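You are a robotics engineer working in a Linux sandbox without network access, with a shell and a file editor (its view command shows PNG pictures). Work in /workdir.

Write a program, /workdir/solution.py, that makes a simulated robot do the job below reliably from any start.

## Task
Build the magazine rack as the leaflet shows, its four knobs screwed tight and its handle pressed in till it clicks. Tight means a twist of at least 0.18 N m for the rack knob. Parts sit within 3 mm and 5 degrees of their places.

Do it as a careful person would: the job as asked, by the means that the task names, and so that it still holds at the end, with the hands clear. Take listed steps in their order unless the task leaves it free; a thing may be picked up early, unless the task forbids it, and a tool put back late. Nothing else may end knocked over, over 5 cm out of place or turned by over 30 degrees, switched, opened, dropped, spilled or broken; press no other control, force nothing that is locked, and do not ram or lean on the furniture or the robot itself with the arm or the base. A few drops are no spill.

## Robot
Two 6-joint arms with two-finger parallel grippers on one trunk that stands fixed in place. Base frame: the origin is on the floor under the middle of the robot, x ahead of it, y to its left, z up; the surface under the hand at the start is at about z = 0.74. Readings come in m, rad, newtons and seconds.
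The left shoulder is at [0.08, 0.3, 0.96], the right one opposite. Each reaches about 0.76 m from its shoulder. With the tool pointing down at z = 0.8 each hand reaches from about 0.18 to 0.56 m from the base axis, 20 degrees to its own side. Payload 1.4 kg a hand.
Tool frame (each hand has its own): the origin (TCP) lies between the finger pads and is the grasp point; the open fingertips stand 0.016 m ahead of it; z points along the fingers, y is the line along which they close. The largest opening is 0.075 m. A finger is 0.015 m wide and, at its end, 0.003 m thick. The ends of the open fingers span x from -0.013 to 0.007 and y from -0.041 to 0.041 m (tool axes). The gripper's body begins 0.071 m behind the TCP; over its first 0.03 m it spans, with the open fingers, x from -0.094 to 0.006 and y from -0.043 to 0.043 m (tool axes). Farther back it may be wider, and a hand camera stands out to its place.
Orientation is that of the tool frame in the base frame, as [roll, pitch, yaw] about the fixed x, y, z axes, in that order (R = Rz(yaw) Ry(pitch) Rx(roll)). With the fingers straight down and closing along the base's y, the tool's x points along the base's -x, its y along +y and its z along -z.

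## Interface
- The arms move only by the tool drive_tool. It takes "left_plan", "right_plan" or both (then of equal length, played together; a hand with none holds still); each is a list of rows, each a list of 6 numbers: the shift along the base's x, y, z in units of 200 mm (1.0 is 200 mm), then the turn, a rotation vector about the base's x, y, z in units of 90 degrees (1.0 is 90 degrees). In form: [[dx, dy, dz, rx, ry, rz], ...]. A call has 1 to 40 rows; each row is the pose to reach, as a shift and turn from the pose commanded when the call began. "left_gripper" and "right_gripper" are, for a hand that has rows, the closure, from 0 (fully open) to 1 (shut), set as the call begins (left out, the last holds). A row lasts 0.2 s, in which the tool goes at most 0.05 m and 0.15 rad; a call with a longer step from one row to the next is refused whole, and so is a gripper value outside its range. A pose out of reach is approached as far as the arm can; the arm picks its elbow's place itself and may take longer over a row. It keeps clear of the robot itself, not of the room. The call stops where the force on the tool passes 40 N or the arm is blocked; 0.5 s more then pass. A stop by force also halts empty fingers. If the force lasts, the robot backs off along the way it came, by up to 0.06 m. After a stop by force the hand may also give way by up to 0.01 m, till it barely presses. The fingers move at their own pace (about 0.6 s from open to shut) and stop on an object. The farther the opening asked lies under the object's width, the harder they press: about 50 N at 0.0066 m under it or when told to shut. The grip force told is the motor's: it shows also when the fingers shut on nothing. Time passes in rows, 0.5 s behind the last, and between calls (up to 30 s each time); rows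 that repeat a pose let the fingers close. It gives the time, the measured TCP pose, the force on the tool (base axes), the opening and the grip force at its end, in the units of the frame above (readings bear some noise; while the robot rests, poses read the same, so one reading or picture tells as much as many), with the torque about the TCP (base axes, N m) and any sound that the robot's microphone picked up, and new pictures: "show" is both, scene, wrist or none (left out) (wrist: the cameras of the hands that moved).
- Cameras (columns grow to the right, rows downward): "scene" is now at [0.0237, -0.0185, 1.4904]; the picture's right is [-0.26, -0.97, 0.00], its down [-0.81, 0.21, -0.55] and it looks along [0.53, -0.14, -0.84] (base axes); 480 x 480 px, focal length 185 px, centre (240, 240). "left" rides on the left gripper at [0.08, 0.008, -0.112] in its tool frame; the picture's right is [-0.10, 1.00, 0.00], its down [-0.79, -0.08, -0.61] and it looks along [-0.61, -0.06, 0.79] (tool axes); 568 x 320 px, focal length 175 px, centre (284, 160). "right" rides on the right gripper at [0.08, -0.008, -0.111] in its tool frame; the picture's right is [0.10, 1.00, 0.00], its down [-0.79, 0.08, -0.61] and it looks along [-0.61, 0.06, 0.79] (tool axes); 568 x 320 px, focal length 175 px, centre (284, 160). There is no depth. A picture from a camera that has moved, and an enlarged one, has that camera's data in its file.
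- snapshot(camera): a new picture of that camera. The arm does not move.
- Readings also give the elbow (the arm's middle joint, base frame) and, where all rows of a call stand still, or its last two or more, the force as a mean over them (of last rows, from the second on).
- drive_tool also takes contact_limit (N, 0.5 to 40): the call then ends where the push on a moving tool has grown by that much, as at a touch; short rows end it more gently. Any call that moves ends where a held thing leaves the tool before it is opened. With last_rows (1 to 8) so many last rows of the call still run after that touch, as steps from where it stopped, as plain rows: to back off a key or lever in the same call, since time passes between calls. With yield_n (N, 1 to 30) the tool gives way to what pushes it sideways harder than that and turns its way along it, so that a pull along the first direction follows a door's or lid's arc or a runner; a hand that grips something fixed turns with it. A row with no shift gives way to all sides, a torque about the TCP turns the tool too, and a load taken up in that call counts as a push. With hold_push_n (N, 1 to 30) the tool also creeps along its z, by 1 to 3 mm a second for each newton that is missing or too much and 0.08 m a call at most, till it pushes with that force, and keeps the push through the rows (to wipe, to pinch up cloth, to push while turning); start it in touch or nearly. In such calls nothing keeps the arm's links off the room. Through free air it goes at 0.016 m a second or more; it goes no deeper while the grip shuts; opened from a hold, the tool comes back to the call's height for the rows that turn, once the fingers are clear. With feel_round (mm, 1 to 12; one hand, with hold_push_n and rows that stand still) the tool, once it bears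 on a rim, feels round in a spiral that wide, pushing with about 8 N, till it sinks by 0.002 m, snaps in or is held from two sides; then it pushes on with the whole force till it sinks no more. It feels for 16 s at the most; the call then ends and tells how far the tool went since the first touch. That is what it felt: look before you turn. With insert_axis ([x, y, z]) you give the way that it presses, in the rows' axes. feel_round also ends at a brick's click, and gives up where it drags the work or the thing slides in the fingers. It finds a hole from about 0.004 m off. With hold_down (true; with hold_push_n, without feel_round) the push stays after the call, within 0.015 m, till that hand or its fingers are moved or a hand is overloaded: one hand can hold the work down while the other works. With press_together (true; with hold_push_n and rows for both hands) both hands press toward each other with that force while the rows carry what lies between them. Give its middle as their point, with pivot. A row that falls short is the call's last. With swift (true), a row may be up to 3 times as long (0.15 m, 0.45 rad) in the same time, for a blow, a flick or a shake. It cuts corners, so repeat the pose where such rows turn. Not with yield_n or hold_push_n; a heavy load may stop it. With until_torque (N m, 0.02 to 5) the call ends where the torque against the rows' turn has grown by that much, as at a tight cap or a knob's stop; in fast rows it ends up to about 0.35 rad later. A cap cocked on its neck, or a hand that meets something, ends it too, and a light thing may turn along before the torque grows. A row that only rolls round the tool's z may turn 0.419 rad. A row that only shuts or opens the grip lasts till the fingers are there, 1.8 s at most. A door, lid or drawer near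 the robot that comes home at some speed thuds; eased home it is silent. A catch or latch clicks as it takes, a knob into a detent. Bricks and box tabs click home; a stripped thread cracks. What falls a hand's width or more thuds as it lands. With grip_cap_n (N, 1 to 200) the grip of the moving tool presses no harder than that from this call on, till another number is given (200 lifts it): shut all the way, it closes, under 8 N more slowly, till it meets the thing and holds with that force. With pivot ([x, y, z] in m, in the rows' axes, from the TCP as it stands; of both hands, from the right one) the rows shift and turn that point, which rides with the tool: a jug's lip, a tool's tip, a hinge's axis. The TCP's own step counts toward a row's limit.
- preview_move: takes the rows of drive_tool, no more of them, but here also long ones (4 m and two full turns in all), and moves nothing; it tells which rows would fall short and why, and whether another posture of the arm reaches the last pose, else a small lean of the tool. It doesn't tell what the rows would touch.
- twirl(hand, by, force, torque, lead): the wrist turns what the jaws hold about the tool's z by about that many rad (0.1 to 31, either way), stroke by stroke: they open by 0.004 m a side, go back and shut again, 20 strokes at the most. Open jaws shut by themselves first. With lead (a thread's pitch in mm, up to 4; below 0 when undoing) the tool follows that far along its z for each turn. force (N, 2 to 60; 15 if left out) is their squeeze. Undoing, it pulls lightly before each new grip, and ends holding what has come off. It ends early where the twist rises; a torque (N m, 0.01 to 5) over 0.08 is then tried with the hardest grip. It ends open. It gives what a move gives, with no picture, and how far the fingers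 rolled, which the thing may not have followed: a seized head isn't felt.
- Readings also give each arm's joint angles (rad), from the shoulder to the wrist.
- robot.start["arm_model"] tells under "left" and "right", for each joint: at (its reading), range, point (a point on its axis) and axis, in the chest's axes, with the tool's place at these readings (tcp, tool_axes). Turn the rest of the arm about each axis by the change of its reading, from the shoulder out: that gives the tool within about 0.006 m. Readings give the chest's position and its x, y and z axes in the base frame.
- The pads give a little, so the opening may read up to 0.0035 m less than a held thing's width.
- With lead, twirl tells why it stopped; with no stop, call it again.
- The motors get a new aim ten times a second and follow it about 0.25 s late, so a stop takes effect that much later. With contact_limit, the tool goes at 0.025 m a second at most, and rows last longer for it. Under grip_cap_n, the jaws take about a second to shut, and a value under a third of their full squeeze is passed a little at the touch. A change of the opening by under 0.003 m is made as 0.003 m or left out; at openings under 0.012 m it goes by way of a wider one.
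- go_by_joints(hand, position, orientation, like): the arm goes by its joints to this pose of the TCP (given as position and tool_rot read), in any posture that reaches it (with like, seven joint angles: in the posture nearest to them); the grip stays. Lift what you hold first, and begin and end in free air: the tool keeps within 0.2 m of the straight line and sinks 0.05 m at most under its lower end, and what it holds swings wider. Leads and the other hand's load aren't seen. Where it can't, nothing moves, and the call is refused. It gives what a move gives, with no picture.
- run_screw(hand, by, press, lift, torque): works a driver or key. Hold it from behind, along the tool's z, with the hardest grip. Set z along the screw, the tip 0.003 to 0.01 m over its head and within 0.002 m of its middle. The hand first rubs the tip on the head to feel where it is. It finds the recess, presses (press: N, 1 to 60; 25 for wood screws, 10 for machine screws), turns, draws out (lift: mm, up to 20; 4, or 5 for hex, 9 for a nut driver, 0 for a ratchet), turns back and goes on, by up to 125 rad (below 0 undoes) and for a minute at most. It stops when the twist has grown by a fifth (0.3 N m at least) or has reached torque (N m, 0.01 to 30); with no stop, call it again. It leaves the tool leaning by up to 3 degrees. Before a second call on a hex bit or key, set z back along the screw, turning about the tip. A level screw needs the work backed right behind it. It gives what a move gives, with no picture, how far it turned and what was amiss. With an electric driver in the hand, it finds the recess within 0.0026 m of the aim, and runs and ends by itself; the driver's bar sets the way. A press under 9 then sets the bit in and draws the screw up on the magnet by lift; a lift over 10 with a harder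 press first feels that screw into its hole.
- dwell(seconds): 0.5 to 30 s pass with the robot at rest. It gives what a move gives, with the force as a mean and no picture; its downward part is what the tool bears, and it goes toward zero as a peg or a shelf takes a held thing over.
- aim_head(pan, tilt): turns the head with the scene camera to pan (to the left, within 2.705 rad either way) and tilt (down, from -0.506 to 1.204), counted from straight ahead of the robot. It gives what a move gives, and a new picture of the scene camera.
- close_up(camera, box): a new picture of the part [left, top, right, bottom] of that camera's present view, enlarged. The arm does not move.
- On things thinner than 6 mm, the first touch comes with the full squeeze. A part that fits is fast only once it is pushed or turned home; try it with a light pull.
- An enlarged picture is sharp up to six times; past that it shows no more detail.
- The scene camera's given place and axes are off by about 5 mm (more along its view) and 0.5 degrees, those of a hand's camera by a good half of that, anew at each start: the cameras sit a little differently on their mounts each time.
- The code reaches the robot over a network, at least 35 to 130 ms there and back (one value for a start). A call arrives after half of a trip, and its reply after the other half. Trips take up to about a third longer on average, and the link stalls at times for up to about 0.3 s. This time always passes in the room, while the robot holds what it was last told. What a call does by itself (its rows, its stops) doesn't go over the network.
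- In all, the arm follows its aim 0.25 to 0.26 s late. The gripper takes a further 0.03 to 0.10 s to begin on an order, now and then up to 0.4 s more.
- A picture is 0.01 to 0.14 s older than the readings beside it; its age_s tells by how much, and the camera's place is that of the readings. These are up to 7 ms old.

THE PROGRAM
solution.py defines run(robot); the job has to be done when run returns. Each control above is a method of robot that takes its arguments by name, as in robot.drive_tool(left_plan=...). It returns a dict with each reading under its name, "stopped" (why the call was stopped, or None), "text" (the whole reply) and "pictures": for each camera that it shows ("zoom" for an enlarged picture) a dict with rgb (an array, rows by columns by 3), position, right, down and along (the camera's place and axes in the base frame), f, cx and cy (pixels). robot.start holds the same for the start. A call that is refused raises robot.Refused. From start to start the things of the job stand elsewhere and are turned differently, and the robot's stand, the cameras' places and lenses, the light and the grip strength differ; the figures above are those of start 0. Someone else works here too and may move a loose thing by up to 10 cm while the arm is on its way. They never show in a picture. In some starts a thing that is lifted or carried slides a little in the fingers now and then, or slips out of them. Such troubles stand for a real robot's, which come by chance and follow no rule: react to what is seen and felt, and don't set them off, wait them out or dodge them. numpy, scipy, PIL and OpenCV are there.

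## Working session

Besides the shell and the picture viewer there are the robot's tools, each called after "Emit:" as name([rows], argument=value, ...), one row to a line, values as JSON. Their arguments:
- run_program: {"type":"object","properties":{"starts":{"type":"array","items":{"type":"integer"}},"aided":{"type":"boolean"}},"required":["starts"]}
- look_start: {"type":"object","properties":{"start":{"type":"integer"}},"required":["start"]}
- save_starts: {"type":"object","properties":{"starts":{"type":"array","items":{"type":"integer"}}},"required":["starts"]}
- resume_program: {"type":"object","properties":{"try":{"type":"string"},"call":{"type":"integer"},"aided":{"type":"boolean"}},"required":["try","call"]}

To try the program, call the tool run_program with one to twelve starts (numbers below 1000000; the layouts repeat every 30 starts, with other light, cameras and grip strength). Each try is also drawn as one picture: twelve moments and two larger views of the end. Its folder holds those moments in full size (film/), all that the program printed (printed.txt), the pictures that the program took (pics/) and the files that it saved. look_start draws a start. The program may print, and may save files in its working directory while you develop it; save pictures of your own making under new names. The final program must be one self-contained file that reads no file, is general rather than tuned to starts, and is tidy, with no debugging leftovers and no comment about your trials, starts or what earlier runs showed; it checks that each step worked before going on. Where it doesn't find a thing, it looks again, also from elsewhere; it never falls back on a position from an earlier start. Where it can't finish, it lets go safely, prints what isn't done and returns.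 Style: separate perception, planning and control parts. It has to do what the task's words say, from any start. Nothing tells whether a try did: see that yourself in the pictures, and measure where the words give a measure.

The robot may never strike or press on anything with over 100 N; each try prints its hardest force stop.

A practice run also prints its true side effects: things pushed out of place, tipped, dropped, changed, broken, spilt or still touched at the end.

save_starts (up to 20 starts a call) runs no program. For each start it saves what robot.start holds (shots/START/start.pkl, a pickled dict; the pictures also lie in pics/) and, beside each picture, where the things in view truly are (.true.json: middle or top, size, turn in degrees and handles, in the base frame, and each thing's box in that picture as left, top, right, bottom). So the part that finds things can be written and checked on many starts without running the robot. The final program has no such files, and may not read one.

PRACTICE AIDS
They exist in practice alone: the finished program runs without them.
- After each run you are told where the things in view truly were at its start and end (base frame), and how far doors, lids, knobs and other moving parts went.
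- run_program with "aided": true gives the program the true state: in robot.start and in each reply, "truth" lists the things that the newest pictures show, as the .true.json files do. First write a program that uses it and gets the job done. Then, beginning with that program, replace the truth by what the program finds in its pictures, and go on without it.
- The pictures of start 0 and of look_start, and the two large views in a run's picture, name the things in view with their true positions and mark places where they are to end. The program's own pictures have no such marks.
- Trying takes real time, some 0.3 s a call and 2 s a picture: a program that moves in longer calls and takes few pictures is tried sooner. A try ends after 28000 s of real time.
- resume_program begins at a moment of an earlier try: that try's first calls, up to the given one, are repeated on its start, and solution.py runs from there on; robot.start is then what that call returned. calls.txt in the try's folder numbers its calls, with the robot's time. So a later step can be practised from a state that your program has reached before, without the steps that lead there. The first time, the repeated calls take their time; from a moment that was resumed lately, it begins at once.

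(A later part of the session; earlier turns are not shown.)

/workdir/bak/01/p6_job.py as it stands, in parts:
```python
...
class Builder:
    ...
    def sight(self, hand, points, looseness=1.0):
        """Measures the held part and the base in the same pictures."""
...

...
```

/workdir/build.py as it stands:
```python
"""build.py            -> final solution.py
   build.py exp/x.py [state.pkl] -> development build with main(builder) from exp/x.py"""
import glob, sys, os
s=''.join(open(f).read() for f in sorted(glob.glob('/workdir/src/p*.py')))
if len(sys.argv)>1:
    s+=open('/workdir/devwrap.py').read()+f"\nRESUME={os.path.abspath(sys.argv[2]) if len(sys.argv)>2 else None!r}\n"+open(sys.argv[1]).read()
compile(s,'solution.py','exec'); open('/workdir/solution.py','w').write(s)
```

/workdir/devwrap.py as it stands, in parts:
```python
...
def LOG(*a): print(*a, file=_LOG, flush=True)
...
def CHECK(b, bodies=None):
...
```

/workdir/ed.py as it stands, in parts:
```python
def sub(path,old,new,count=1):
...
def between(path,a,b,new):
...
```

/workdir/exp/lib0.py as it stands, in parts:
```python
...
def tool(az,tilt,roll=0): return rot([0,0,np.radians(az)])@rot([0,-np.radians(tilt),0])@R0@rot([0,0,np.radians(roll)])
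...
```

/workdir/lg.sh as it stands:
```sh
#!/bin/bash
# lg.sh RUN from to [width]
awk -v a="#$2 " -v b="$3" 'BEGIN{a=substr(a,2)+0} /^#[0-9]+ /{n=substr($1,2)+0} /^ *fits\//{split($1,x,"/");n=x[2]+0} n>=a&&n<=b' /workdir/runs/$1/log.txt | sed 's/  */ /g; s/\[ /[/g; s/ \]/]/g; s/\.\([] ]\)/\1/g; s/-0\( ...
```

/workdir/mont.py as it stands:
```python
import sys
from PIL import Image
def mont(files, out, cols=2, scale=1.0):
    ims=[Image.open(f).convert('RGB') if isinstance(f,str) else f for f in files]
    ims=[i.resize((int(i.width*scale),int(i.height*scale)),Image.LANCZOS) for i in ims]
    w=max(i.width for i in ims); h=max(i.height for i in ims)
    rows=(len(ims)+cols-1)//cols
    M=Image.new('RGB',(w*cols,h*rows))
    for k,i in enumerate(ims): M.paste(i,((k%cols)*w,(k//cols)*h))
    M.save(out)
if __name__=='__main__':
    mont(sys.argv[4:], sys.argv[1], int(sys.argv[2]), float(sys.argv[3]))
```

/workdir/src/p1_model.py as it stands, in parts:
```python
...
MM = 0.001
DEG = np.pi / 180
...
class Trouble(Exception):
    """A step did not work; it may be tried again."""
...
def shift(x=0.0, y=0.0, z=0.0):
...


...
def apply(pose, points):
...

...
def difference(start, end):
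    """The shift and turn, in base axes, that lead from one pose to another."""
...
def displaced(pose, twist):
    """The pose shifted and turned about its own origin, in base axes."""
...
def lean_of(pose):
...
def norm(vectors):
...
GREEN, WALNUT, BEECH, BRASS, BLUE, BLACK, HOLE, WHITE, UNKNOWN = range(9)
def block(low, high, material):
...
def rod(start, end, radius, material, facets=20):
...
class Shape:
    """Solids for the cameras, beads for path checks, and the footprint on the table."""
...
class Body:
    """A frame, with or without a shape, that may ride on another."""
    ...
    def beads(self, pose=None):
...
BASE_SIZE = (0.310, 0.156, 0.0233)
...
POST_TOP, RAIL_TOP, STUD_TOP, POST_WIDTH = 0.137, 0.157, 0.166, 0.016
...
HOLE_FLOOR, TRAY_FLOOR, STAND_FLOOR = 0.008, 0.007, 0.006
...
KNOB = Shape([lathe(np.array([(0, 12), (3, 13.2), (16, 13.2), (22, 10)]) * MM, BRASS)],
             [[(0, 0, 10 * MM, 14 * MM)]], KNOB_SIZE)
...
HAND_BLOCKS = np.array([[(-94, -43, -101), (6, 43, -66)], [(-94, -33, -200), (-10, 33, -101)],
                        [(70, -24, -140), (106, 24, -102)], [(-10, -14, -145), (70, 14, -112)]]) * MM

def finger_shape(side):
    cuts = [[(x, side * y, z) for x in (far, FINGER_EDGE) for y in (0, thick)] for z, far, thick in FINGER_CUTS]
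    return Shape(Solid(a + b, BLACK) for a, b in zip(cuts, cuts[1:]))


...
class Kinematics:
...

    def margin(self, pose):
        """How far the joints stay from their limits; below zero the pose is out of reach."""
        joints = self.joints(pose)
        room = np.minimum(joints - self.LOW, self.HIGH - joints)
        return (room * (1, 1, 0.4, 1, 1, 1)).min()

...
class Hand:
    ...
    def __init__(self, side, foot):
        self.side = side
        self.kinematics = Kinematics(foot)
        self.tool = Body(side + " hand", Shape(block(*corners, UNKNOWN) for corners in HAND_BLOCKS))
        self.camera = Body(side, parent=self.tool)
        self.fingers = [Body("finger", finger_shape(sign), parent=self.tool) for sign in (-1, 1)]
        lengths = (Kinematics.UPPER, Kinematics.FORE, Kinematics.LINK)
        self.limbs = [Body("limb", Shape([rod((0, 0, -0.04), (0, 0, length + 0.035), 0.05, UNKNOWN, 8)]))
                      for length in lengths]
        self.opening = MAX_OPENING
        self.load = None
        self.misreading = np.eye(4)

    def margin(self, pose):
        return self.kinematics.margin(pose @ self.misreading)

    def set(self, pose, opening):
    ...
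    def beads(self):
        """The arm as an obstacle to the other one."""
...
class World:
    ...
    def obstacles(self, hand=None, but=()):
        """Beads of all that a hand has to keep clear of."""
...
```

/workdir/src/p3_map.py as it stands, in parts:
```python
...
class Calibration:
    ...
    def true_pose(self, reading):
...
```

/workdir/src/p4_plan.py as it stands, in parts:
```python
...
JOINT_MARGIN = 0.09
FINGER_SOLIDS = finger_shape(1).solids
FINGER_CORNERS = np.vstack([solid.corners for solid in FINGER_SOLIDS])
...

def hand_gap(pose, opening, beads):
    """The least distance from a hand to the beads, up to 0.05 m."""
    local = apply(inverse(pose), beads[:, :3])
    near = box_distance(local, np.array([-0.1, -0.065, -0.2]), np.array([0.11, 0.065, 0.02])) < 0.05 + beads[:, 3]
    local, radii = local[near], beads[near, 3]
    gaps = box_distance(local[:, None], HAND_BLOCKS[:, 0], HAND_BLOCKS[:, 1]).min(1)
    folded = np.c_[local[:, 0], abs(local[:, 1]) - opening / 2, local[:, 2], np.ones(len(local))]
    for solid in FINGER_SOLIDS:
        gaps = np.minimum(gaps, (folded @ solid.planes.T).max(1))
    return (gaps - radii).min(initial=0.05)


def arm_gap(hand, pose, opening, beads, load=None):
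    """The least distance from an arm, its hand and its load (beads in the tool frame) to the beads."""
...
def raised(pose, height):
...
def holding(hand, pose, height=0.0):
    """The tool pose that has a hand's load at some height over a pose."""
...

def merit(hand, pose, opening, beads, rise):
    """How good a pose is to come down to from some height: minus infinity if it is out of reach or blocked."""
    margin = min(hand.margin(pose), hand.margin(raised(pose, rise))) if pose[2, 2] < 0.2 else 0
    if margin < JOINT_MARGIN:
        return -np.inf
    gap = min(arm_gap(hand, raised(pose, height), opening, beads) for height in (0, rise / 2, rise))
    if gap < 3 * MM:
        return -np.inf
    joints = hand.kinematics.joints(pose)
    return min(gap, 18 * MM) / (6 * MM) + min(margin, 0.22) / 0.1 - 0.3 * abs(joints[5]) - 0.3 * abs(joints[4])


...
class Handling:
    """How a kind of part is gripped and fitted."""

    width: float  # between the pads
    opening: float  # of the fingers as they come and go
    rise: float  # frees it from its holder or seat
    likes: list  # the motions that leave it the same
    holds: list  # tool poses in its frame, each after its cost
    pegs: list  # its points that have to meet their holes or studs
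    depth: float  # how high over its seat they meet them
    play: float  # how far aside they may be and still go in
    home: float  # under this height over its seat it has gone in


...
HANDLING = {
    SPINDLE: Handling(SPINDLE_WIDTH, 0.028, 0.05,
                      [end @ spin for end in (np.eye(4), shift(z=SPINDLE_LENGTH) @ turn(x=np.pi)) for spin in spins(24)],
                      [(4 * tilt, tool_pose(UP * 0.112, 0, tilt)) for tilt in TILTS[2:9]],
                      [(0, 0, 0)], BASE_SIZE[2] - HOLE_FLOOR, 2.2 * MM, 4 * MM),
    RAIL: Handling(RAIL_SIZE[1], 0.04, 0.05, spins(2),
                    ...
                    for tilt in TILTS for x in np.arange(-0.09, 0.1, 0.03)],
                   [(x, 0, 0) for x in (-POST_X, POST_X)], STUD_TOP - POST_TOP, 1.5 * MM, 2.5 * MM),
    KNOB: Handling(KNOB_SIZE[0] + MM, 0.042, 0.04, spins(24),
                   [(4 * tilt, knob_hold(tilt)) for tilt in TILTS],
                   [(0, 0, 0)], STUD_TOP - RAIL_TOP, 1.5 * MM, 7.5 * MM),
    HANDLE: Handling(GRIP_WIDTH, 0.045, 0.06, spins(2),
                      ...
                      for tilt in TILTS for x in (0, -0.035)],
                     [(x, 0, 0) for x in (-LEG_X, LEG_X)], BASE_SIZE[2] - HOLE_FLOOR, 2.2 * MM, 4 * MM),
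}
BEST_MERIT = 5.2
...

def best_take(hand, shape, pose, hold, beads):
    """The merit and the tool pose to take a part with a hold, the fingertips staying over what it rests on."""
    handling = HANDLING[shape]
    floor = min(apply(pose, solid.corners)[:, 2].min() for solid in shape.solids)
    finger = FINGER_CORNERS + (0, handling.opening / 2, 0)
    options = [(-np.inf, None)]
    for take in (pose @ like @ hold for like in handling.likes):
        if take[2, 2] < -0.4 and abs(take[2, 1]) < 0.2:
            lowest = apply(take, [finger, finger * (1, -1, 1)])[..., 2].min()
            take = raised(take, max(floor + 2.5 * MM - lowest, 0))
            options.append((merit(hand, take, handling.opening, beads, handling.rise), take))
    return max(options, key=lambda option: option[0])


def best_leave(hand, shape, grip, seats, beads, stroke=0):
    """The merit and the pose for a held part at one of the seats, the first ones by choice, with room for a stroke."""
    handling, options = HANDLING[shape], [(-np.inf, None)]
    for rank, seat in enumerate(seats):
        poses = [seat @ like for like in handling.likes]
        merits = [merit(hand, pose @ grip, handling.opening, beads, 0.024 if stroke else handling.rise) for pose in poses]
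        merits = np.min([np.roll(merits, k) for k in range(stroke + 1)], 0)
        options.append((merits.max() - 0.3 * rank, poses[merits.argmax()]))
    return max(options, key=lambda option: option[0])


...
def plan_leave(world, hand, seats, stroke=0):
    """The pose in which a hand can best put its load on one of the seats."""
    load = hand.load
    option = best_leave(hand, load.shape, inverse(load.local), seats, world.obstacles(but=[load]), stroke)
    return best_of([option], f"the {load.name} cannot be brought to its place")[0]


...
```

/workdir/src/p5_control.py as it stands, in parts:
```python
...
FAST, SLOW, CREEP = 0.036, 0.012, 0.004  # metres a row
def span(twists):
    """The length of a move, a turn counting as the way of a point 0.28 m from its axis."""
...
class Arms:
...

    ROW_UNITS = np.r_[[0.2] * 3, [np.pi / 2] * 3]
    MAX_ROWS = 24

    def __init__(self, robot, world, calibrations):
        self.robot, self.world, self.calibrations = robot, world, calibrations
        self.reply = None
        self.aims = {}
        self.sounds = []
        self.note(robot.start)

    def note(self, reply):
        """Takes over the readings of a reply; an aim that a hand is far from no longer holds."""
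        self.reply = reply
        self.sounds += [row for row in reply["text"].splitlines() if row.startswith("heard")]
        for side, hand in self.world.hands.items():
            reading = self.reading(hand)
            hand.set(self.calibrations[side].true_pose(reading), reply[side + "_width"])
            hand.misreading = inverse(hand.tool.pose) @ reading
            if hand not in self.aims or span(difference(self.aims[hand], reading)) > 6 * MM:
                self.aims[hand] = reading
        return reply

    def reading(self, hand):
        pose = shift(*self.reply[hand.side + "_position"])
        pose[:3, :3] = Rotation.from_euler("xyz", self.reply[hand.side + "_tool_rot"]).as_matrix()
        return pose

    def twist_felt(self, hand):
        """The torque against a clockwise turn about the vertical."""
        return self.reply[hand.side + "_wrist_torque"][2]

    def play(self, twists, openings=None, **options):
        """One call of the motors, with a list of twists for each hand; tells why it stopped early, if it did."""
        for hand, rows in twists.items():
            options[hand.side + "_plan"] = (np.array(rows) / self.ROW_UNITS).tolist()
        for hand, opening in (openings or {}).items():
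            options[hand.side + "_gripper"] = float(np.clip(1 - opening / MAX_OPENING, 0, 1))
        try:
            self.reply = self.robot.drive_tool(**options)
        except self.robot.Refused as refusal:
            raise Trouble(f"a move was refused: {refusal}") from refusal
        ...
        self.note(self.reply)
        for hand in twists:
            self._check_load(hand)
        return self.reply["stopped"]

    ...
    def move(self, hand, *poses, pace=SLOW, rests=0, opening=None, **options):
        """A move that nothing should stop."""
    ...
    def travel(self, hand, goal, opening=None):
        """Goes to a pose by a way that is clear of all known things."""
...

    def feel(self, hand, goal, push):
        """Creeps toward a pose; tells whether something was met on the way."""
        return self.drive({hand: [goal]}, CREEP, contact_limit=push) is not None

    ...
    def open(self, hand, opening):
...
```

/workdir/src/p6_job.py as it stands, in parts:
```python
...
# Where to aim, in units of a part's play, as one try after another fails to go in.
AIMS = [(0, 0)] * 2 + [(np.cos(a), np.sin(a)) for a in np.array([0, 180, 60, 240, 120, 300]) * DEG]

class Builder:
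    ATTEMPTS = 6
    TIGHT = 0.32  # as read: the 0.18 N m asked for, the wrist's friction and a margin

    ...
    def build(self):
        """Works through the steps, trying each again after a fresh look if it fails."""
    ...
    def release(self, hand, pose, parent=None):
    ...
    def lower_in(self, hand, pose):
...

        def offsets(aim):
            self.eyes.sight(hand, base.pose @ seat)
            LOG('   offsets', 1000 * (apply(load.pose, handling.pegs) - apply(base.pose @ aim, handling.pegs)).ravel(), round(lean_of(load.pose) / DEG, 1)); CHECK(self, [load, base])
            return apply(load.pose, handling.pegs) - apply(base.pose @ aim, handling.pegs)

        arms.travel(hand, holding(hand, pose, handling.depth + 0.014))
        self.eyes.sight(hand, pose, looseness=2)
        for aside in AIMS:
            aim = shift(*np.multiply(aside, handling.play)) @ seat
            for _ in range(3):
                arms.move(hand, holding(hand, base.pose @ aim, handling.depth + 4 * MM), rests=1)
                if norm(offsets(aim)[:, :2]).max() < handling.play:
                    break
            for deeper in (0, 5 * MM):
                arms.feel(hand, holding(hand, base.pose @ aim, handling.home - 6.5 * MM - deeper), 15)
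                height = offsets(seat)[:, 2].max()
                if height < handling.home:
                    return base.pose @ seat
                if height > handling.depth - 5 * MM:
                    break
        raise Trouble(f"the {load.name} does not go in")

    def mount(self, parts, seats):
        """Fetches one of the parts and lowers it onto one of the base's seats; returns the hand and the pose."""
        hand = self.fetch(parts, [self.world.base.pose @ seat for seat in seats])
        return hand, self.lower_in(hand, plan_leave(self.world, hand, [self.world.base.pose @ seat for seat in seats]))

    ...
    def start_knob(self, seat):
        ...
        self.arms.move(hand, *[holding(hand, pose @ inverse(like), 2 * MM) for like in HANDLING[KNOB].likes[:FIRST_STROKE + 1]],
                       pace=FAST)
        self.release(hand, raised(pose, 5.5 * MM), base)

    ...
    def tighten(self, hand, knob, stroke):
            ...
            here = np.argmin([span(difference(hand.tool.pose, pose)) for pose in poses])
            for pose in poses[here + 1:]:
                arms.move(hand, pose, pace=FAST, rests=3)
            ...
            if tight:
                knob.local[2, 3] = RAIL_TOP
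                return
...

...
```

```bash
cd /workdir && ./lg.sh 016_start4 362 385 210; grep -E "offsets|touch|checkpoint" runs/016_start4/log.txt | sed 's/  */ /g; s/offsets//; s/== checkpoint.*/@/' | tr -d '\n' | tr '@' '\n'
```

```text
 fits/363 0.2s [(200, 225), (249, 299)] left hand[1 0.3 0.6 0 0.2 0](0, 0) spindle[0 0 0 0 0 0](29, 32)
 truth spindle at [384 141 818] err [-1.2 3.2 0] yaw 175.4/176.0 tilt 0.0/0
 truth base at [435 56 823] err [-0.8 2.8 0] yaw 85.4/86.0 tilt 0.0/0
== checkpoint set a spindle call 363 t=429
#364 435s L 24r [-176.5 358.3 132 -2.5 -4 149.3] p[208 496.9 1039.4] F[1.4 2.6 1.9] T[0.02, -0.03, -0.06] w27.7 g0 
#365 442s R 23r [356.3 343.8 -226.3 -8.4 -13.2 44.2] p[559.2 -156.9 810.9] F[-0.4 0.3 2.4] T[-0.03, 0.02, -0.02] w39.6 g0 
 fits/367 0.1s [(266, 305), (155, 228)] right hand[3.4 0.9 -1.5 0.1 0.4 -0.1](0, 0) rail[-0.4 -1 0 0 0 0.6](4, 61)
!! set a rail: the rail is no longer where it was
#368 444s R 6r [-1.1 0.8 60.8 0.1 0.1 0.2] p[559.5 -157.3 868] F[-4.2 -1 -2.2] T[0.0, -0.06, -0.04] w39.6 g0 
#369 449s R 21r [-354.1 -347.1 165.2 7.9 13 -44.7] p[205.6 -504.3 1036.8] F[-1.2 2 -3.7] T[-0.07, 0.04, -0.05] w39.6 g0 
 fits/371 0.2s [(295, 337), (366, 442)] base[0.2 0 0 0 0 0.1](343, 379) handle stand[-0.4 0.8 0 0 0 0.2](170, 212) spindle tray[0.2 -0.2 0 0 0 0](30, 30) rail[0.1 -0.1 0 0 0 0](39, 39)
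 fits/372 0.0s [(29, 67)] rail[-3.5 -12.4 0 0 0 -1.2](29, 67)
 fits/373 0.0s [(18, 23)] knob[0.3 -0.3 0 0 0 0.1](18, 23)
 fits/374 0.0s [(72, 72)] rail[-3.6 0.9 0 0 0 1.1](72, 72)
#375 458s R 21r [361.4 261.7 -227.1 -7.4 -13.8 52.9] p[566.4 -241.9 810.5] F[0.2 -0.7 2.4] T[0.05, 0.06, 0.01] w39.6 g0 
 fits/377 0.2s [(235, 273), (133, 158)] right hand[0.4 0.7 -2.7 0.2 0.1 -0.1](0, 0) rail[0 -0.1 0 0 0 0](103, 107)
#378 460s R 2r [0.6 0.1 -3.1 0.2 0.2 -0.1] p[567.5 -241.2 807.2] F[-4.6 -1.2 2.2] T[0.01, 0.02, 0.06] w39.6 g0 
#379 461s R 5r [0 -0.3 -45.1 0 0 -0.1] p[566.6 -241.3 762.5] F[0.1 0.3 2.3] T[0.0, 0.06, 0.05] w39.6 g0 
 fits/381 0.1s [(219, 269), (97, 135)] right hand[-1 -0.6 1.1 0 -0.3 0.3](0, 0) rail[0 -0.5 0 0 0 -0.3](78, 86)
#382 463s R 2r [-1.9 0.3 -4.3 -0.3 0.3 -0.2] p[564.6 -241.6 757.4] F[-1.2 -0.7 2] T[0.02, 0.06, 0.05] w39.6 g0 
#383 464s {right_gripper: 1.0} R 3r [0 0 0 0 0 0] p[565.3 -241.1 756.9] F[-5.2 -0.7 0.2] T[0.04, -0.05, 0.03] w23.4 g51 
#384 466s R 5r [0 0.3 49.3 0 0.1 0.1] p[563 -242.3 802.2] F[2.6 -1 -3.5] T[0.02, -0.05, -0.02] w23.4 g51 
!! set a rail: the rail cannot be brought to its place
#385 468s R 5r [-1.6 -0.8 56.6 0 0.3 0] p[562.5 -243.1 859] F[0.3 -0.3 -3.6] T[0.03, -0.06, 0.0] w23.4 g51 


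 touch [ 1.8 -1. 1. 0. -0.5 0.3] touch [-0. -2.2 1.8 -0.2 0.3 0.1] touch [-0.9 2.9 -0.1 0.1 0.3 0.8]
  [-2.1 3. 19.6] 0.3  [ 1.9 -0.2 19.6] 0.7  [ 0.8 0.7 18.1] 0.2  [ 0.6 0.4 18.2] 0.3  [-1.7 2.1 16.1] 2.3  [-1.8 -0.6 14.2] 0.4  [-1.4 0.5 3.4] 0.8
  [-0.4 0.7 21.4] 0.1  [-0.3 0.4 -0.6] 0.1
  [-0.3 1.7 20.2] 0.2  [ 0.2 0. -2.5] 0.3
  [ 1.6 -1.2 19.9] 0.1  [ 0.5 -0.3 -1.4] 0.2
  [-0.8 3.2 20.1] 0.6  [-0.2 1.9 17.6] 0.3  [-0.4 0.2 -0.8] 0.3
  [ 0.7 1. 20.5] 0.5  [-0.8 0.5 0.3] 0.3
  [-0.2 2.3 18.6] 0.4  [ 0.3 2. 18.8] 0.4  [-0.5 -0.1 0.1] 0.4
  [ 2. 1.1 20.3] 0.5  [ 2.1 -1.1 19.2] 0.2  [ 1. -1. 18.3] 0.1  [ 0.2 -0. -0.8] 0.1
```

```bash
cd /workdir && ./lg.sh 016_start0 440 859 250 | grep -E "truth knob|checkpoint" | sed -E 's/.*at \[[-0-9]+ [-0-9]+ ([0-9]+)\].*yaw [-0-9.]+\/([-0-9]+).*/\1:\2/; s/==.*/@/' | tr '\n' ' ' | tr '@' '\n'; echo; for r in "705 724" "795 817"; do ./lg.sh 016_start0 $r 250 | grep "^#" | sed -E 's/^(#[0-9]+) [0-9]+s (\{.*\})? ?[LR] ([0-9]+r) \[.* ([-0-9.]+)\] p.*T\[(.*), (.*), (.*)\] w([0-9.]+) g([0-9]+)(.{0,12}).*/\1 \3 \4 T\7 w\8\10/' | tr '\n' ';'; echo; done
```

```text
921:-49 922:-49 914:-49 914:-168 913:23 913:-142 912:50 912:-119 912:73 911:-96 911:99 910:-68 910:129 909:-43 909:159 908:-17 
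 922:130 914:130 914:10 913:-156 913:51 913:-112 912:80 912:-92 911:110 911:-61 910:133 910:-38 909:151 909:-4 908:-156 908:120 
 920:56 917:56 920:56 920:56 920:56 917:56 917:56 917:56 919:56 920:56 920:56 914:56 914:-64 913:139 913:-27 913:165 912:21 912:-148 911:45 911:-128 910:63 910:-106 909:86 909:-76 908:107 
 922:-160 917:-160 921:-160 921:-160 921:-160 914:-160 914:82 913:-86 913:102 913:-50 912:154 912:-17 911:-175 911:14 910:-153 910:39 909:-123 909:69 908:-99 908:-173 
 
 
 908:-64 908:38 908:-180 908:112 
#705 12r -175.7 T0.09 w26.7#7050;#706 12r 175.7 T-0.04 w37.5#7060;#708 12r -175.8 T0.09 w25.9#7080;#709 12r 175.7 T-0.06 w37.8#7090;#711 3r 0 T-0.04 w25.7#7110;#712 24r -86.7 T0.08 w25.4#7120;#713 24r -87.8 T0.05 w25.4#7130;#714 3r 0 T0.07 w25.4#7140;#715 1r 0 T0.04 w42.4#7150;#716 12r 174.5 T-0.05 w38.3#7160;#718 3r 0 T-0.04 w25.9#7180;#719 24r -86.7 T-0.12 w25.7#7190;#720 4r -3.7 T0.19 w25.7#7200;#721 4r -4.7 T0.31 w25.7#7210;#722 4r -2.8 T0.36 w25.7#7220;#723 1r 0 T0.07 w41.6#7230;#724 4r -0.9 T0.0 w41.6#7240;
#795 12r 175.8 T-0.09 w38.3#7950;#797 12r -175.7 T0.05 w26.2#7970;#798 12r 175.8 T-0.06 w38.1#7980;#800 12r -175.7 T0.08 w26.5#8000;#801 12r 175.6 T-0.06 w38.3#8010;#803 12r -175.6 T0.07 w26.2#8030;#804 12r 175.8 T-0.06 w38.1#8040;#806 12r -175.8 T0.06 w26.7#8060;#807 12r 175.8 T0.0 w37.5#8070;#809 12r -175.7 T0.2 w26.2#8090;#810 12r 175.5 T-0.08 w38.1#8100;#812 3r 0 T0.01 w25.9#8120;#813 24r -87 T-0.13 w25.9#8130;#814 4r -3 T0.21 w25.9#8140;#815 4r -5.1 T0.37 w25.9#8150;#816 1r 0 T0.1 w41.8#8160;#817 4r -1.2 T0.08 w41.8#8170;
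```

```bash
cd /workdir && grep -n "place the base call" runs/016_start4/log.txt; ./lg.sh 016_start4 128 165 150 | grep -v -E "fits|truth base"; ./lg.sh 016_start0 400 425 150 | grep -v -E "fits"
```

```text
105:== checkpoint place the base call 119 t=199
#128 212s {left_gripper: 1.0} L 3r [0 0 0 0 0 0] p[490.1 279.5 857.3] F[-4 -0.8 -0.2] T[-0.02, 0.01, 0.04] w10.6 g51 
#129 213s L 5r [0.1 0.2 50 0 -0.1 -0.1] p[491.3 279.2 904.5] F[1.2 0.9 -2.8] T[-0.02, -0.05, -0.02] w10.6 g51 
#130 220s L 23r [-1.3 -306 -19.6 1 0.8 32.4] p[489.4 -26.6 888.1] F[-3.4 2.8 -0.6] T[-0.01, 0.02, 0.02] w10.6 g51 
#134 222s L 3r [-0.1 -1.2 -10.1 -1.7 -2 0.6] p[486.9 -26.2 877.2] F[-4.7 3.9 -0.7] T[0.06, 0.05, -0.06] w10.6 g51 
 offsets [-2.1 3 19.6] 0.3
 truth spindle at [486 -27 834] err [-2.3 3 3.6] yaw -34.8/-34.0 tilt 0.3/2
#138 224s L 2r [0.7 -1.7 0 0 -0.1 0.1] p[489.6 -28.7 878.1] F[-5.2 4.8 -0.1] T[0.05, -0.02, -0.03] w10.6 g51 
 offsets [1.9 -0.2 19.6] 0.7
 truth spindle at [489 -29 835] err [-2.3 2.4 2.5] yaw -34.7/-34.0 tilt 0.7/2
#142 226s {contact_limit: 15} L 6r [-0.1 -0.4 -21.3 0.3 0.6 0] p[490.4 -28.8 876.6] F[-7 5.2 -0.6] T[0.0, -0.05, 0.01] w10.6 g51 STOP row 5 (left 
 offsets [0.8 0.7 18.1] 0.2
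 truth spindle at [489 -29 834] err [-2.4 2.8 2.1] yaw -34.6/-34.0 tilt 0.2/1
#146 228s L 2r [-1.2 -0.5 1.4 0 -0.3 0.1] p[489.8 -30.2 877.4] F[0.5 0.2 0.9] T[0.02, -0.05, -0.05] w10.6 g51 
 offsets [0.6 0.4 18.2] 0.3
 truth spindle at [489 -29 834] err [-2.5 2.5 2.2] yaw -34.5/-34.0 tilt 0.3/1
#150 230s {contact_limit: 15} L 6r [-0.7 -0.8 -21 0 -0.2 -0.1] p[491.2 -30.6 875.9] F[-2 1.5 -0.6] T[0.05, -0.04, 0.0] w10.6 g51 STOP row 5 (left 
 offsets [-1.7 2.1 16.1] 2.3
 truth spindle at [489 -29 833] err [-2.7 3 1.1] yaw -34.3/-34.0 tilt 2.3/2
#154 232s L 2r [-1.8 2 3.3 -1 -2.1 -0.2] p[488.2 -29.2 876.3] F[6.8 -4 1] T[-0.02, 0.05, 0.0] w10.6 g51 
 offsets [-1.8 -0.6 14.2] 0.4
 truth spindle at [487 -27 833] err [-2.7 2.1 -0.8] yaw -34.4/-34.0 tilt 0.4/1
#158 235s {contact_limit: 15} L 5r [0.7 -0.3 -18.6 0.2 0.1 0] p[489.1 -29.8 862.6] F[-0.2 -0.3 1.7] T[0.0, 0.03, 0.01] w10.6 g51 
 offsets [-1.4 0.5 3.4] 0.8
 truth spindle at [487 -29 820] err [-2 3 1.4] yaw -34.4/-34.0 tilt 0.8/1
#162 237s {left_gripper: 0.63} L 1r [0 0 0 0 0 0] p[489 -30.2 862.1] F[-4 3.4 0.5] T[-0.07, -0.03, 0.01] w27.7 g0 
#163 238s L 5r [-0.8 -0.3 51.1 -0.2 0.1 0.1] p[487 -28.6 907.7] F[0.2 -0.1 -2.7] T[-0.05, -0.02, -0.01] w27.7 g0 
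 truth spindle at [487 -29 818] err [-1.8 2.3 0.6] yaw -34.6/-34.0 tilt 0.3/0
== checkpoint set a spindle call 165 t=238
 offsets [-0.7 -1.4 32.6 -0.9 -1.4 31.4] 0.3
 truth rail at [271 -53 920] err [3.2 7.8 -1] yaw 88.9/88.0 tilt 0.3/0
 truth base at [330 -53 823] err [3 8 0] yaw 88.9/-92.0 tilt 0.0/0
#402 454s R 2r [0.6 0.1 0.5 0 0 -0.1] p[275.5 -54.5 935.9] F[-0.8 -1.4 -1.2] T[-0.01, 0.0, -0.03] w23.5 g50 
 offsets [0.6 -0.1 33.1 1.5 -0.1 33.1] 0.1
 truth rail at [273 -52 921] err [3.1 8.1 -0.9] yaw 88.7/88.0 tilt 0.1/0
 truth base at [330 -53 823] err [3 8 0] yaw 88.9/-92.0 tilt 0.0/0
#406 456s {contact_limit: 15} R 10r [0 0.5 -36.8 0 0 0.1] p[275.5 -54.4 919.3] F[-4.2 -4.9 -0.7] T[0.32, -0.05, 0.0] w23.5 g50 STOP row 8 (righ 
 offsets [0.2 0.9 5.6 1.9 0 28] 4.8
 truth rail at [273 -52 905] err [2.9 7.7 -1.2] yaw 88.6/88.0 tilt 4.8/5
 truth base at [330 -53 823] err [2.8 8 0] yaw 88.9/-92.0 tilt 0.0/0
#410 458s R 3r [-0.8 0.6 17 -4.9 0 0.4] p[271.7 -50.7 933.5] F[-2.1 -1.7 -3] T[0.13, 0.06, -0.21] w23.5 g49 
 offsets [-0.1 2.1 22.7 1.7 1.6 38] 3.5
 truth rail at [269 -48 917] err [4.8 7.2 0.3] yaw 88.1/86.0 tilt 3.5/4
 truth base at [326 -51 823] err [4.7 7.3 0] yaw 88.5/-93.0 tilt 0.0/0
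#414 460s R 3r [-1.1 -1 3.2 -3.4 -1.3 0.4] p[274.5 -53.2 938.9] F[-0.3 1 0.6] T[0.03, 0.02, -0.05] w23.5 g50 
 offsets [9.1 -4.3 34.9 2.3 -4.1 35] 1.2
 truth rail at [273 -52 923] err [3.5 7.8 -1.1] yaw 89.1/88.0 tilt 1.2/1
 truth base at [326 -51 823] err [3 8.5 0] yaw 87.6/-93.0 tilt 0.0/0
#418 461s R 2r [-4.7 3.7 -1.2 -0.1 1.2 -1.5] p[272.1 -50.7 938.3] F[-2.3 -3.2 -1.7] T[-0.01, -0.04, 0.03] w23.5 g50 
 offsets [4.5 -1.9 35.3 0.9 -1.7 33.4] 0.5
 truth rail at [270 -49 922] err [3.5 7.3 -0.7] yaw 88.1/87.0 tilt 0.5/1
 truth base at [326 -51 823] err [2.8 8.4 0] yaw 87.4/-93.0 tilt 0.0/0
#422 463s {contact_limit: 15} R 10r [-0.7 0.4 -37.5 0.2 0.1 -0.4] p[271.5 -51.2 932.9] F[-2.7 -3.7 0.5] T[0.11, -0.04, -0.01] w23.5 g50 STOP row 4 (ri
 offsets [3.5 -2.2 28.2 -0.3 -2.1 30] 0.6
 truth rail at [270 -49 916] err [2.4 6.9 0.1] yaw 88.1/87.0 tilt 0.6/1
 truth base at [326 -51 823] err [2.8 8.4 0] yaw 87.2/-93.0 tilt 0.0/0
```

```bash
cd /workdir && ./lg.sh 016_start4 131 141 250 | grep fits; ./py mont.py pics/m1.png 1 0.75 runs/016_start4/fits/133.jpg
```

```text
 fits/133 0.4s [(331, 334), (323, 365), (395, 453)] left hand[1.4 1.1 2.8 -0.4 0.4 0.5](69, 70) base[-0.3 0 0 0 0 0](554, 587) spindle[-3.8 -0.7 3.5 -0.4 2.1 -0.1](69, 70)
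 fits/137 0.5s [(323, 329), (325, 360), (395, 446)] left hand[1 1.4 1 -0.2 0.2 0.2](66, 70) base[0 0 0 0 0 0](536, 573) spindle[-0.1 0 0.1 0 -0.1 0](66, 70)
 fits/141 0.3s [(327, 331), (325, 365), (378, 432)] left hand[0 0.5 0.5 -0.1 0 0](71, 72) base[0 0 0 0 0 0](527, 563) spindle[0.7 0.1 -0.9 0.1 -0.5 0](71, 72)
```

View /workdir/pics/m1.png

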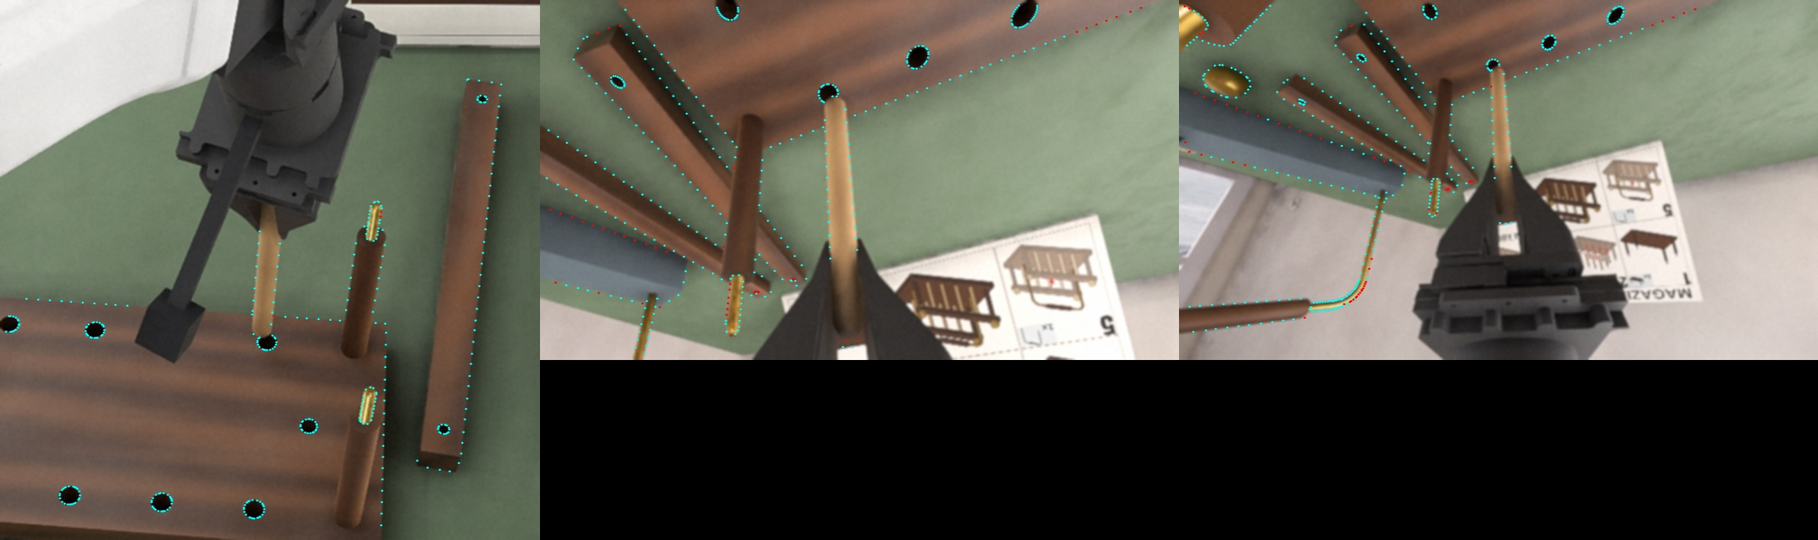

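```bash
cd /workdir && cat > /tmp/e.py <<'EOF'
from ed import *
# model
sub('p1_model.py','''        self.tool = Body(side + " hand", Shape(block(*corners, UNKNOWN) for corners in HAND_BLOCKS))
''','''        self.tool = Body(side + " hand", hand_shape(np.sign(foot[1])))
''')
sub('p1_model.py','''def finger_shape(side):''','''def hand_shape(side):
    """What a hand hides from the cameras, without the fingers."""
    camera = np.array([90, 8 * side, -122]) * MM
    return Shape([block(*corners, UNKNOWN) for corners in (*HAND_BLOCKS[:2], (camera - 13 * MM, camera + 13 * MM))]
                 + [rod((-0.015, 0, -0.125), camera, 5 * MM, UNKNOWN, 6)])


def finger_shape(side):''')
sub('p1_model.py','''    def margin(self, pose):
        """How far the joints stay from their limits; below zero the pose is out of reach."""
        joints = self.joints(pose)
        room''','''    def margin(self, joints):
        """How far the joints stay from their limits; below zero their pose is out of reach."""
        room''')
sub('p1_model.py','self.misreading = np.eye(4)','self.misreading = np.zeros(6)')
sub('p1_model.py','return self.kinematics.margin(pose @ self.misreading)','return self.kinematics.margin(self.kinematics.joints(pose) + self.misreading)')
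# control
between('p5_control.py','        self.aims = {}\n','    def reading(','''        self.sounds = []
        self.note(robot.start)
        self.aims = {hand: self.reading(hand) for hand in world.hands.values()}
        self.doubts = dict.fromkeys(self.aims, self.LOST)

    def note(self, reply):
        """Takes over the readings of a reply."""
        self.reply = reply
        self.sounds += [row for row in reply["text"].splitlines() if row.startswith("heard")]
        for side, hand in self.world.hands.items():
            reading = self.reading(hand)
            hand.set(self.calibrations[side].true_pose(reading), reply[side + "_width"])
            hand.misreading = hand.kinematics.joints(reading) - hand.kinematics.joints(hand.tool.pose)

    def _follow_aim(self, hand, twist, pressing):
        """Keeps track of the pose that the motors aim at, which the rows count from and the readings scatter about."""
        aim = displaced(self.aims[hand], twist)
        error = difference(aim, self.reading(hand))
        if self.reply["stopped"] or span(error) > (0.025 if pressing else 6 * MM):
            gain, self.doubts[hand] = 1.0, self.LOST
        else:
            gain = 0.0 if pressing else self.doubts[hand] / (self.doubts[hand] + 1)
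            self.doubts[hand] = (1 - gain) * self.doubts[hand] + self.DRIFT
        self.aims[hand] = displaced(aim, gain * error)

''')
sub('p5_control.py','''    MAX_ROWS = 24
''','''    MAX_ROWS = 24
    LOST, DRIFT = 6.0, 0.3  # variances of an aim, in those of a reading
''')
between('p5_control.py','''        for hand, rows in twists.items():
            aim = displaced''','''        for hand in twists:
            self._check''','''        for hand, rows in twists.items():
            self._follow_aim(hand, rows[-1], pressing)
''')
sub('p5_control.py','self.reply = self.robot.drive_tool(**options)','self.note(self.robot.drive_tool(**options))')
sub('p5_control.py','def play(self, twists, openings=None, **options):','def play(self, twists, openings=None, pressing=False, **options):')
sub('p5_control.py','CREEP, contact_limit=push)','CREEP, pressing=True, contact_limit=push)')
sub('p5_control.py','''    def feel(self''','''    def line_up(self, hand, pose, height):
        """Holds a load over a pose, correcting till its pegs are read to be well within their play."""
        for _ in range(4):
            self.move(hand, holding(hand, pose, height), rests=1)
            if norm(peg_offsets(hand.load, pose)[:, :2]).max() < 0.65 * HANDLING[hand.load.shape].play:
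                break

    def feel(self''')
# plan
sub('p4_plan.py','''    for solid in FINGER_SOLIDS:
        gaps = np.minimum(gaps, (folded @ solid.planes.T).max(1))
''','''    under = fingertip_level(pose, opening) - beads[near, 2]
    for solid in FINGER_SOLIDS:
        gaps = np.minimum(gaps, np.maximum((folded @ solid.planes.T).max(1), under))
''')
sub('p4_plan.py','''def hand_gap(''','''def fingertip_level(pose, opening):
    finger = FINGER_CORNERS + (0, opening / 2, 0)
    return apply(pose, [finger, finger * (1, -1, 1)])[..., 2].min()


def hand_gap(''')
sub('p4_plan.py','''    finger = FINGER_CORNERS + (0, handling.opening / 2, 0)
''','')
sub('p4_plan.py','''            lowest = apply(take, [finger, finger * (1, -1, 1)])[..., 2].min()
            take = raised(take, max(floor + 2.5 * MM - lowest, 0))
''','''            take = raised(take, max(floor + 3.1 * MM - fingertip_level(take, handling.opening), 0))
''')
between('p4_plan.py','def merit(','    joints = hand.kinematics.joints(pose)\n    return min(gap','''def merit(hand, pose, opening, beads, rise, caution=1.0):
    """How good a pose is to come down to from some height: minus infinity if it is out of reach or blocked."""
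    margin = min(hand.margin(pose), hand.margin(raised(pose, rise))) if pose[2, 2] < 0.2 else 0
    if margin < caution * JOINT_MARGIN:
        return -np.inf
    gap = min(arm_gap(hand, raised(pose, height), opening, beads) for height in (0, rise / 2, rise))
    if gap < caution * 3 * MM:
        return -np.inf
''')
sub('p4_plan.py','def best_leave(hand, shape, grip, seats, beads, stroke=0):','def best_leave(hand, shape, grip, seats, beads, stroke, caution=1.0):')
sub('p4_plan.py','''    handling, options = HANDLING[shape], [(-np.inf, None)]
    for rank''','''    handling, options = HANDLING[shape], [(-np.inf, None)]
    rise = handling.depth + 0.015 if stroke else handling.rise
    for rank''')
sub('p4_plan.py','beads, 0.024 if stroke else handling.rise) for','beads, rise, caution) for')
sub('p4_plan.py','world.obstacles(but=[load]), stroke)','world.obstacles(but=[load]), stroke, 0.2)')
sub('p4_plan.py','''    home: float  # under this height over its seat it has gone in
''','''    pushes: tuple  # the heights over its seat that it is pushed toward, one after the other
    home: float  # under this height over its seat it has gone in
''')
sub('p4_plan.py','[(0, 0, 0)], BASE_SIZE[2] - HOLE_FLOOR, 2.2 * MM, 4 * MM)','[(0, 0, 0)], BASE_SIZE[2] - HOLE_FLOOR, 2.2 * MM, (-3 * MM, -7 * MM), 3 * MM)')
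sub('p4_plan.py','STUD_TOP - POST_TOP, 1.5 * MM, 2.5 * MM)','STUD_TOP - POST_TOP, 1.3 * MM,\n                   (23.5 * MM, -4 * MM, -9 * MM), 2 * MM)')
sub('p4_plan.py','STUD_TOP - RAIL_TOP, 1.5 * MM, 7.5 * MM)','STUD_TOP - RAIL_TOP, 1.3 * MM, (1.5 * MM,), 7.3 * MM)')
sub('p4_plan.py','LEG_X)], BASE_SIZE[2] - HOLE_FLOOR, 2.2 * MM, 4 * MM)','LEG_X)], BASE_SIZE[2] - HOLE_FLOOR, 2.2 * MM,\n                     (8 * MM, -3 * MM, -7 * MM), 4 * MM)')
sub('p4_plan.py','''def best_take(''','''def peg_offsets(part, pose):
    pegs = HANDLING[part.shape].pegs
    return apply(part.pose, pegs) - apply(pose, pegs)


def best_take(''')
# job
between('p6_job.py','        def offsets(aim):','    def mount(','''        def offsets(aim):
            self.eyes.sight(hand, base.pose @ seat)
            LOG('   offsets', 1000 * peg_offsets(load, base.pose @ aim).ravel(), round(lean_of(load.pose) / DEG, 1)); CHECK(self, [load, base])
            return peg_offsets(load, base.pose @ aim)

        arms.travel(hand, holding(hand, pose, handling.depth + 0.014))
        self.eyes.sight(hand, pose, looseness=1.5)
        for aside in AIMS:
            aim = shift(*np.multiply(aside, handling.play)) @ seat
            for _ in range(3):
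                arms.line_up(hand, base.pose @ aim, handling.depth + 4 * MM)
                if norm(offsets(aim)[:, :2]).max() < handling.play:
                    break
            for push in handling.pushes:
                arms.feel(hand, holding(hand, base.pose @ aim, push), 15)
                height = offsets(seat)[:, 2].max()
                if height < handling.home:
                    return base.pose @ seat
                if height > handling.depth - 2.5 * MM:
                    break
                aim = seat
            arms.move(hand, raised(hand.tool.pose, handling.depth + 8 * MM - peg_offsets(load, pose)[:, 2].min()))
        raise Trouble(f"the {load.name} does not go in")

''')
sub('p6_job.py','AIMS = [(0, 0)] * 2 + [(np.cos(a), np.sin(a)) for a in np.array([0, 180, 60, 240, 120, 300]) * DEG]','AIMS = [(0, 0)] * 3 + [(1, 0), (-1, 0), (0, 1), (0, -1)]')
sub('p6_job.py','''                       pace=FAST)
        self.release(hand, raised(pose, 5.5''','''                       pace=FAST, pressing=True)
        self.release(hand, raised(pose, 5.5''')
sub('p6_job.py','    TIGHT = 0.32  # as read: the 0.18 N m asked for, the wrist\'s friction and a margin','''    # Twists as read. The least has the 0.18 N m asked for, the wrist's friction and the reading's scatter in it.
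    TWIST_LEAST, TWIST_WANTED = 0.33, 0.43''')
between('p6_job.py','            for pose in poses[here + 1:]:','                knob.local[2, 3] = RAIL_TOP','''            peak = 0.0
            for pose in poses[here + 1:][:20]:
                arms.move(hand, pose, pace=FAST, rests=3)
                peak = max(peak, arms.twist_felt(hand))
                if peak >= self.TWIST_WANTED:
                    break
            arms.open(hand, HANDLING[KNOB].opening)
            LOG('   peak', peak)
            if peak >= self.TWIST_LEAST:
''')
EOF
./py /tmp/e.py; (./py exp/a8.py 4 > /tmp/a.txt 2>&1 & ./py exp/a8.py  8 > /tmp/b.txt 2>&1; wait; cat /tmp/a.txt /tmp/b.txt); cat > exp/rails.py <<'EOF'
def UNTIL(b,name): return b.todo[0][0].startswith('screw')
def main(b):
    b.build()
EOF
cat > sm.sh <<'EOF'
#!/bin/bash
# brief summary of runs
for r in "$@"; do echo "=== $r $(grep -E 'real time' /workdir/runs/$r/log.txt | sed -E 's/.*drive_tool.: (\([0-9, ]*\)).*cpu/\1 cpu/')"
grep -E "offsets|checkpoint|peak|heard|!!|REFUSED|out of reach|Error" /workdir/runs/$r/log.txt | sed -E 's/ *offsets.*/./; s/== checkpoint (\w+) (a |the |on a |in the )?(\w)\w* call ([0-9]+).*/\3\4/; s/^(#[0-9]+).*(heard[^|]*).*/<\1 \2>/; s/^(#[0-9]+).*out of reach.*/<\1 reach>/; s/ *peak /p/' | tr '\n' ' ' | sed 's/\. /./g'; echo; done
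EOF
chmod +x sm.sh; ./py build.py exp/rails.py
```

```text
4 goal [0.426 0.056] 86 r0 r0 |drag22 l20 |sp 25 20 15 15 10 10 10 15 |rail 35 20 |kn r20/r10x9 r0/r0x11 l10/l5x11 l0/l0x11 |h r40 24s
8 goal [ 0.414 -0.04 ] -90 r0 l0 r0 |drag16 |sp 40 30 25 15 25 15 20 25 |rail 25 15 |kn r5/r5x11 r0/r0x11 l15/l10x9 r30/l0x11 |h r45 23s
```

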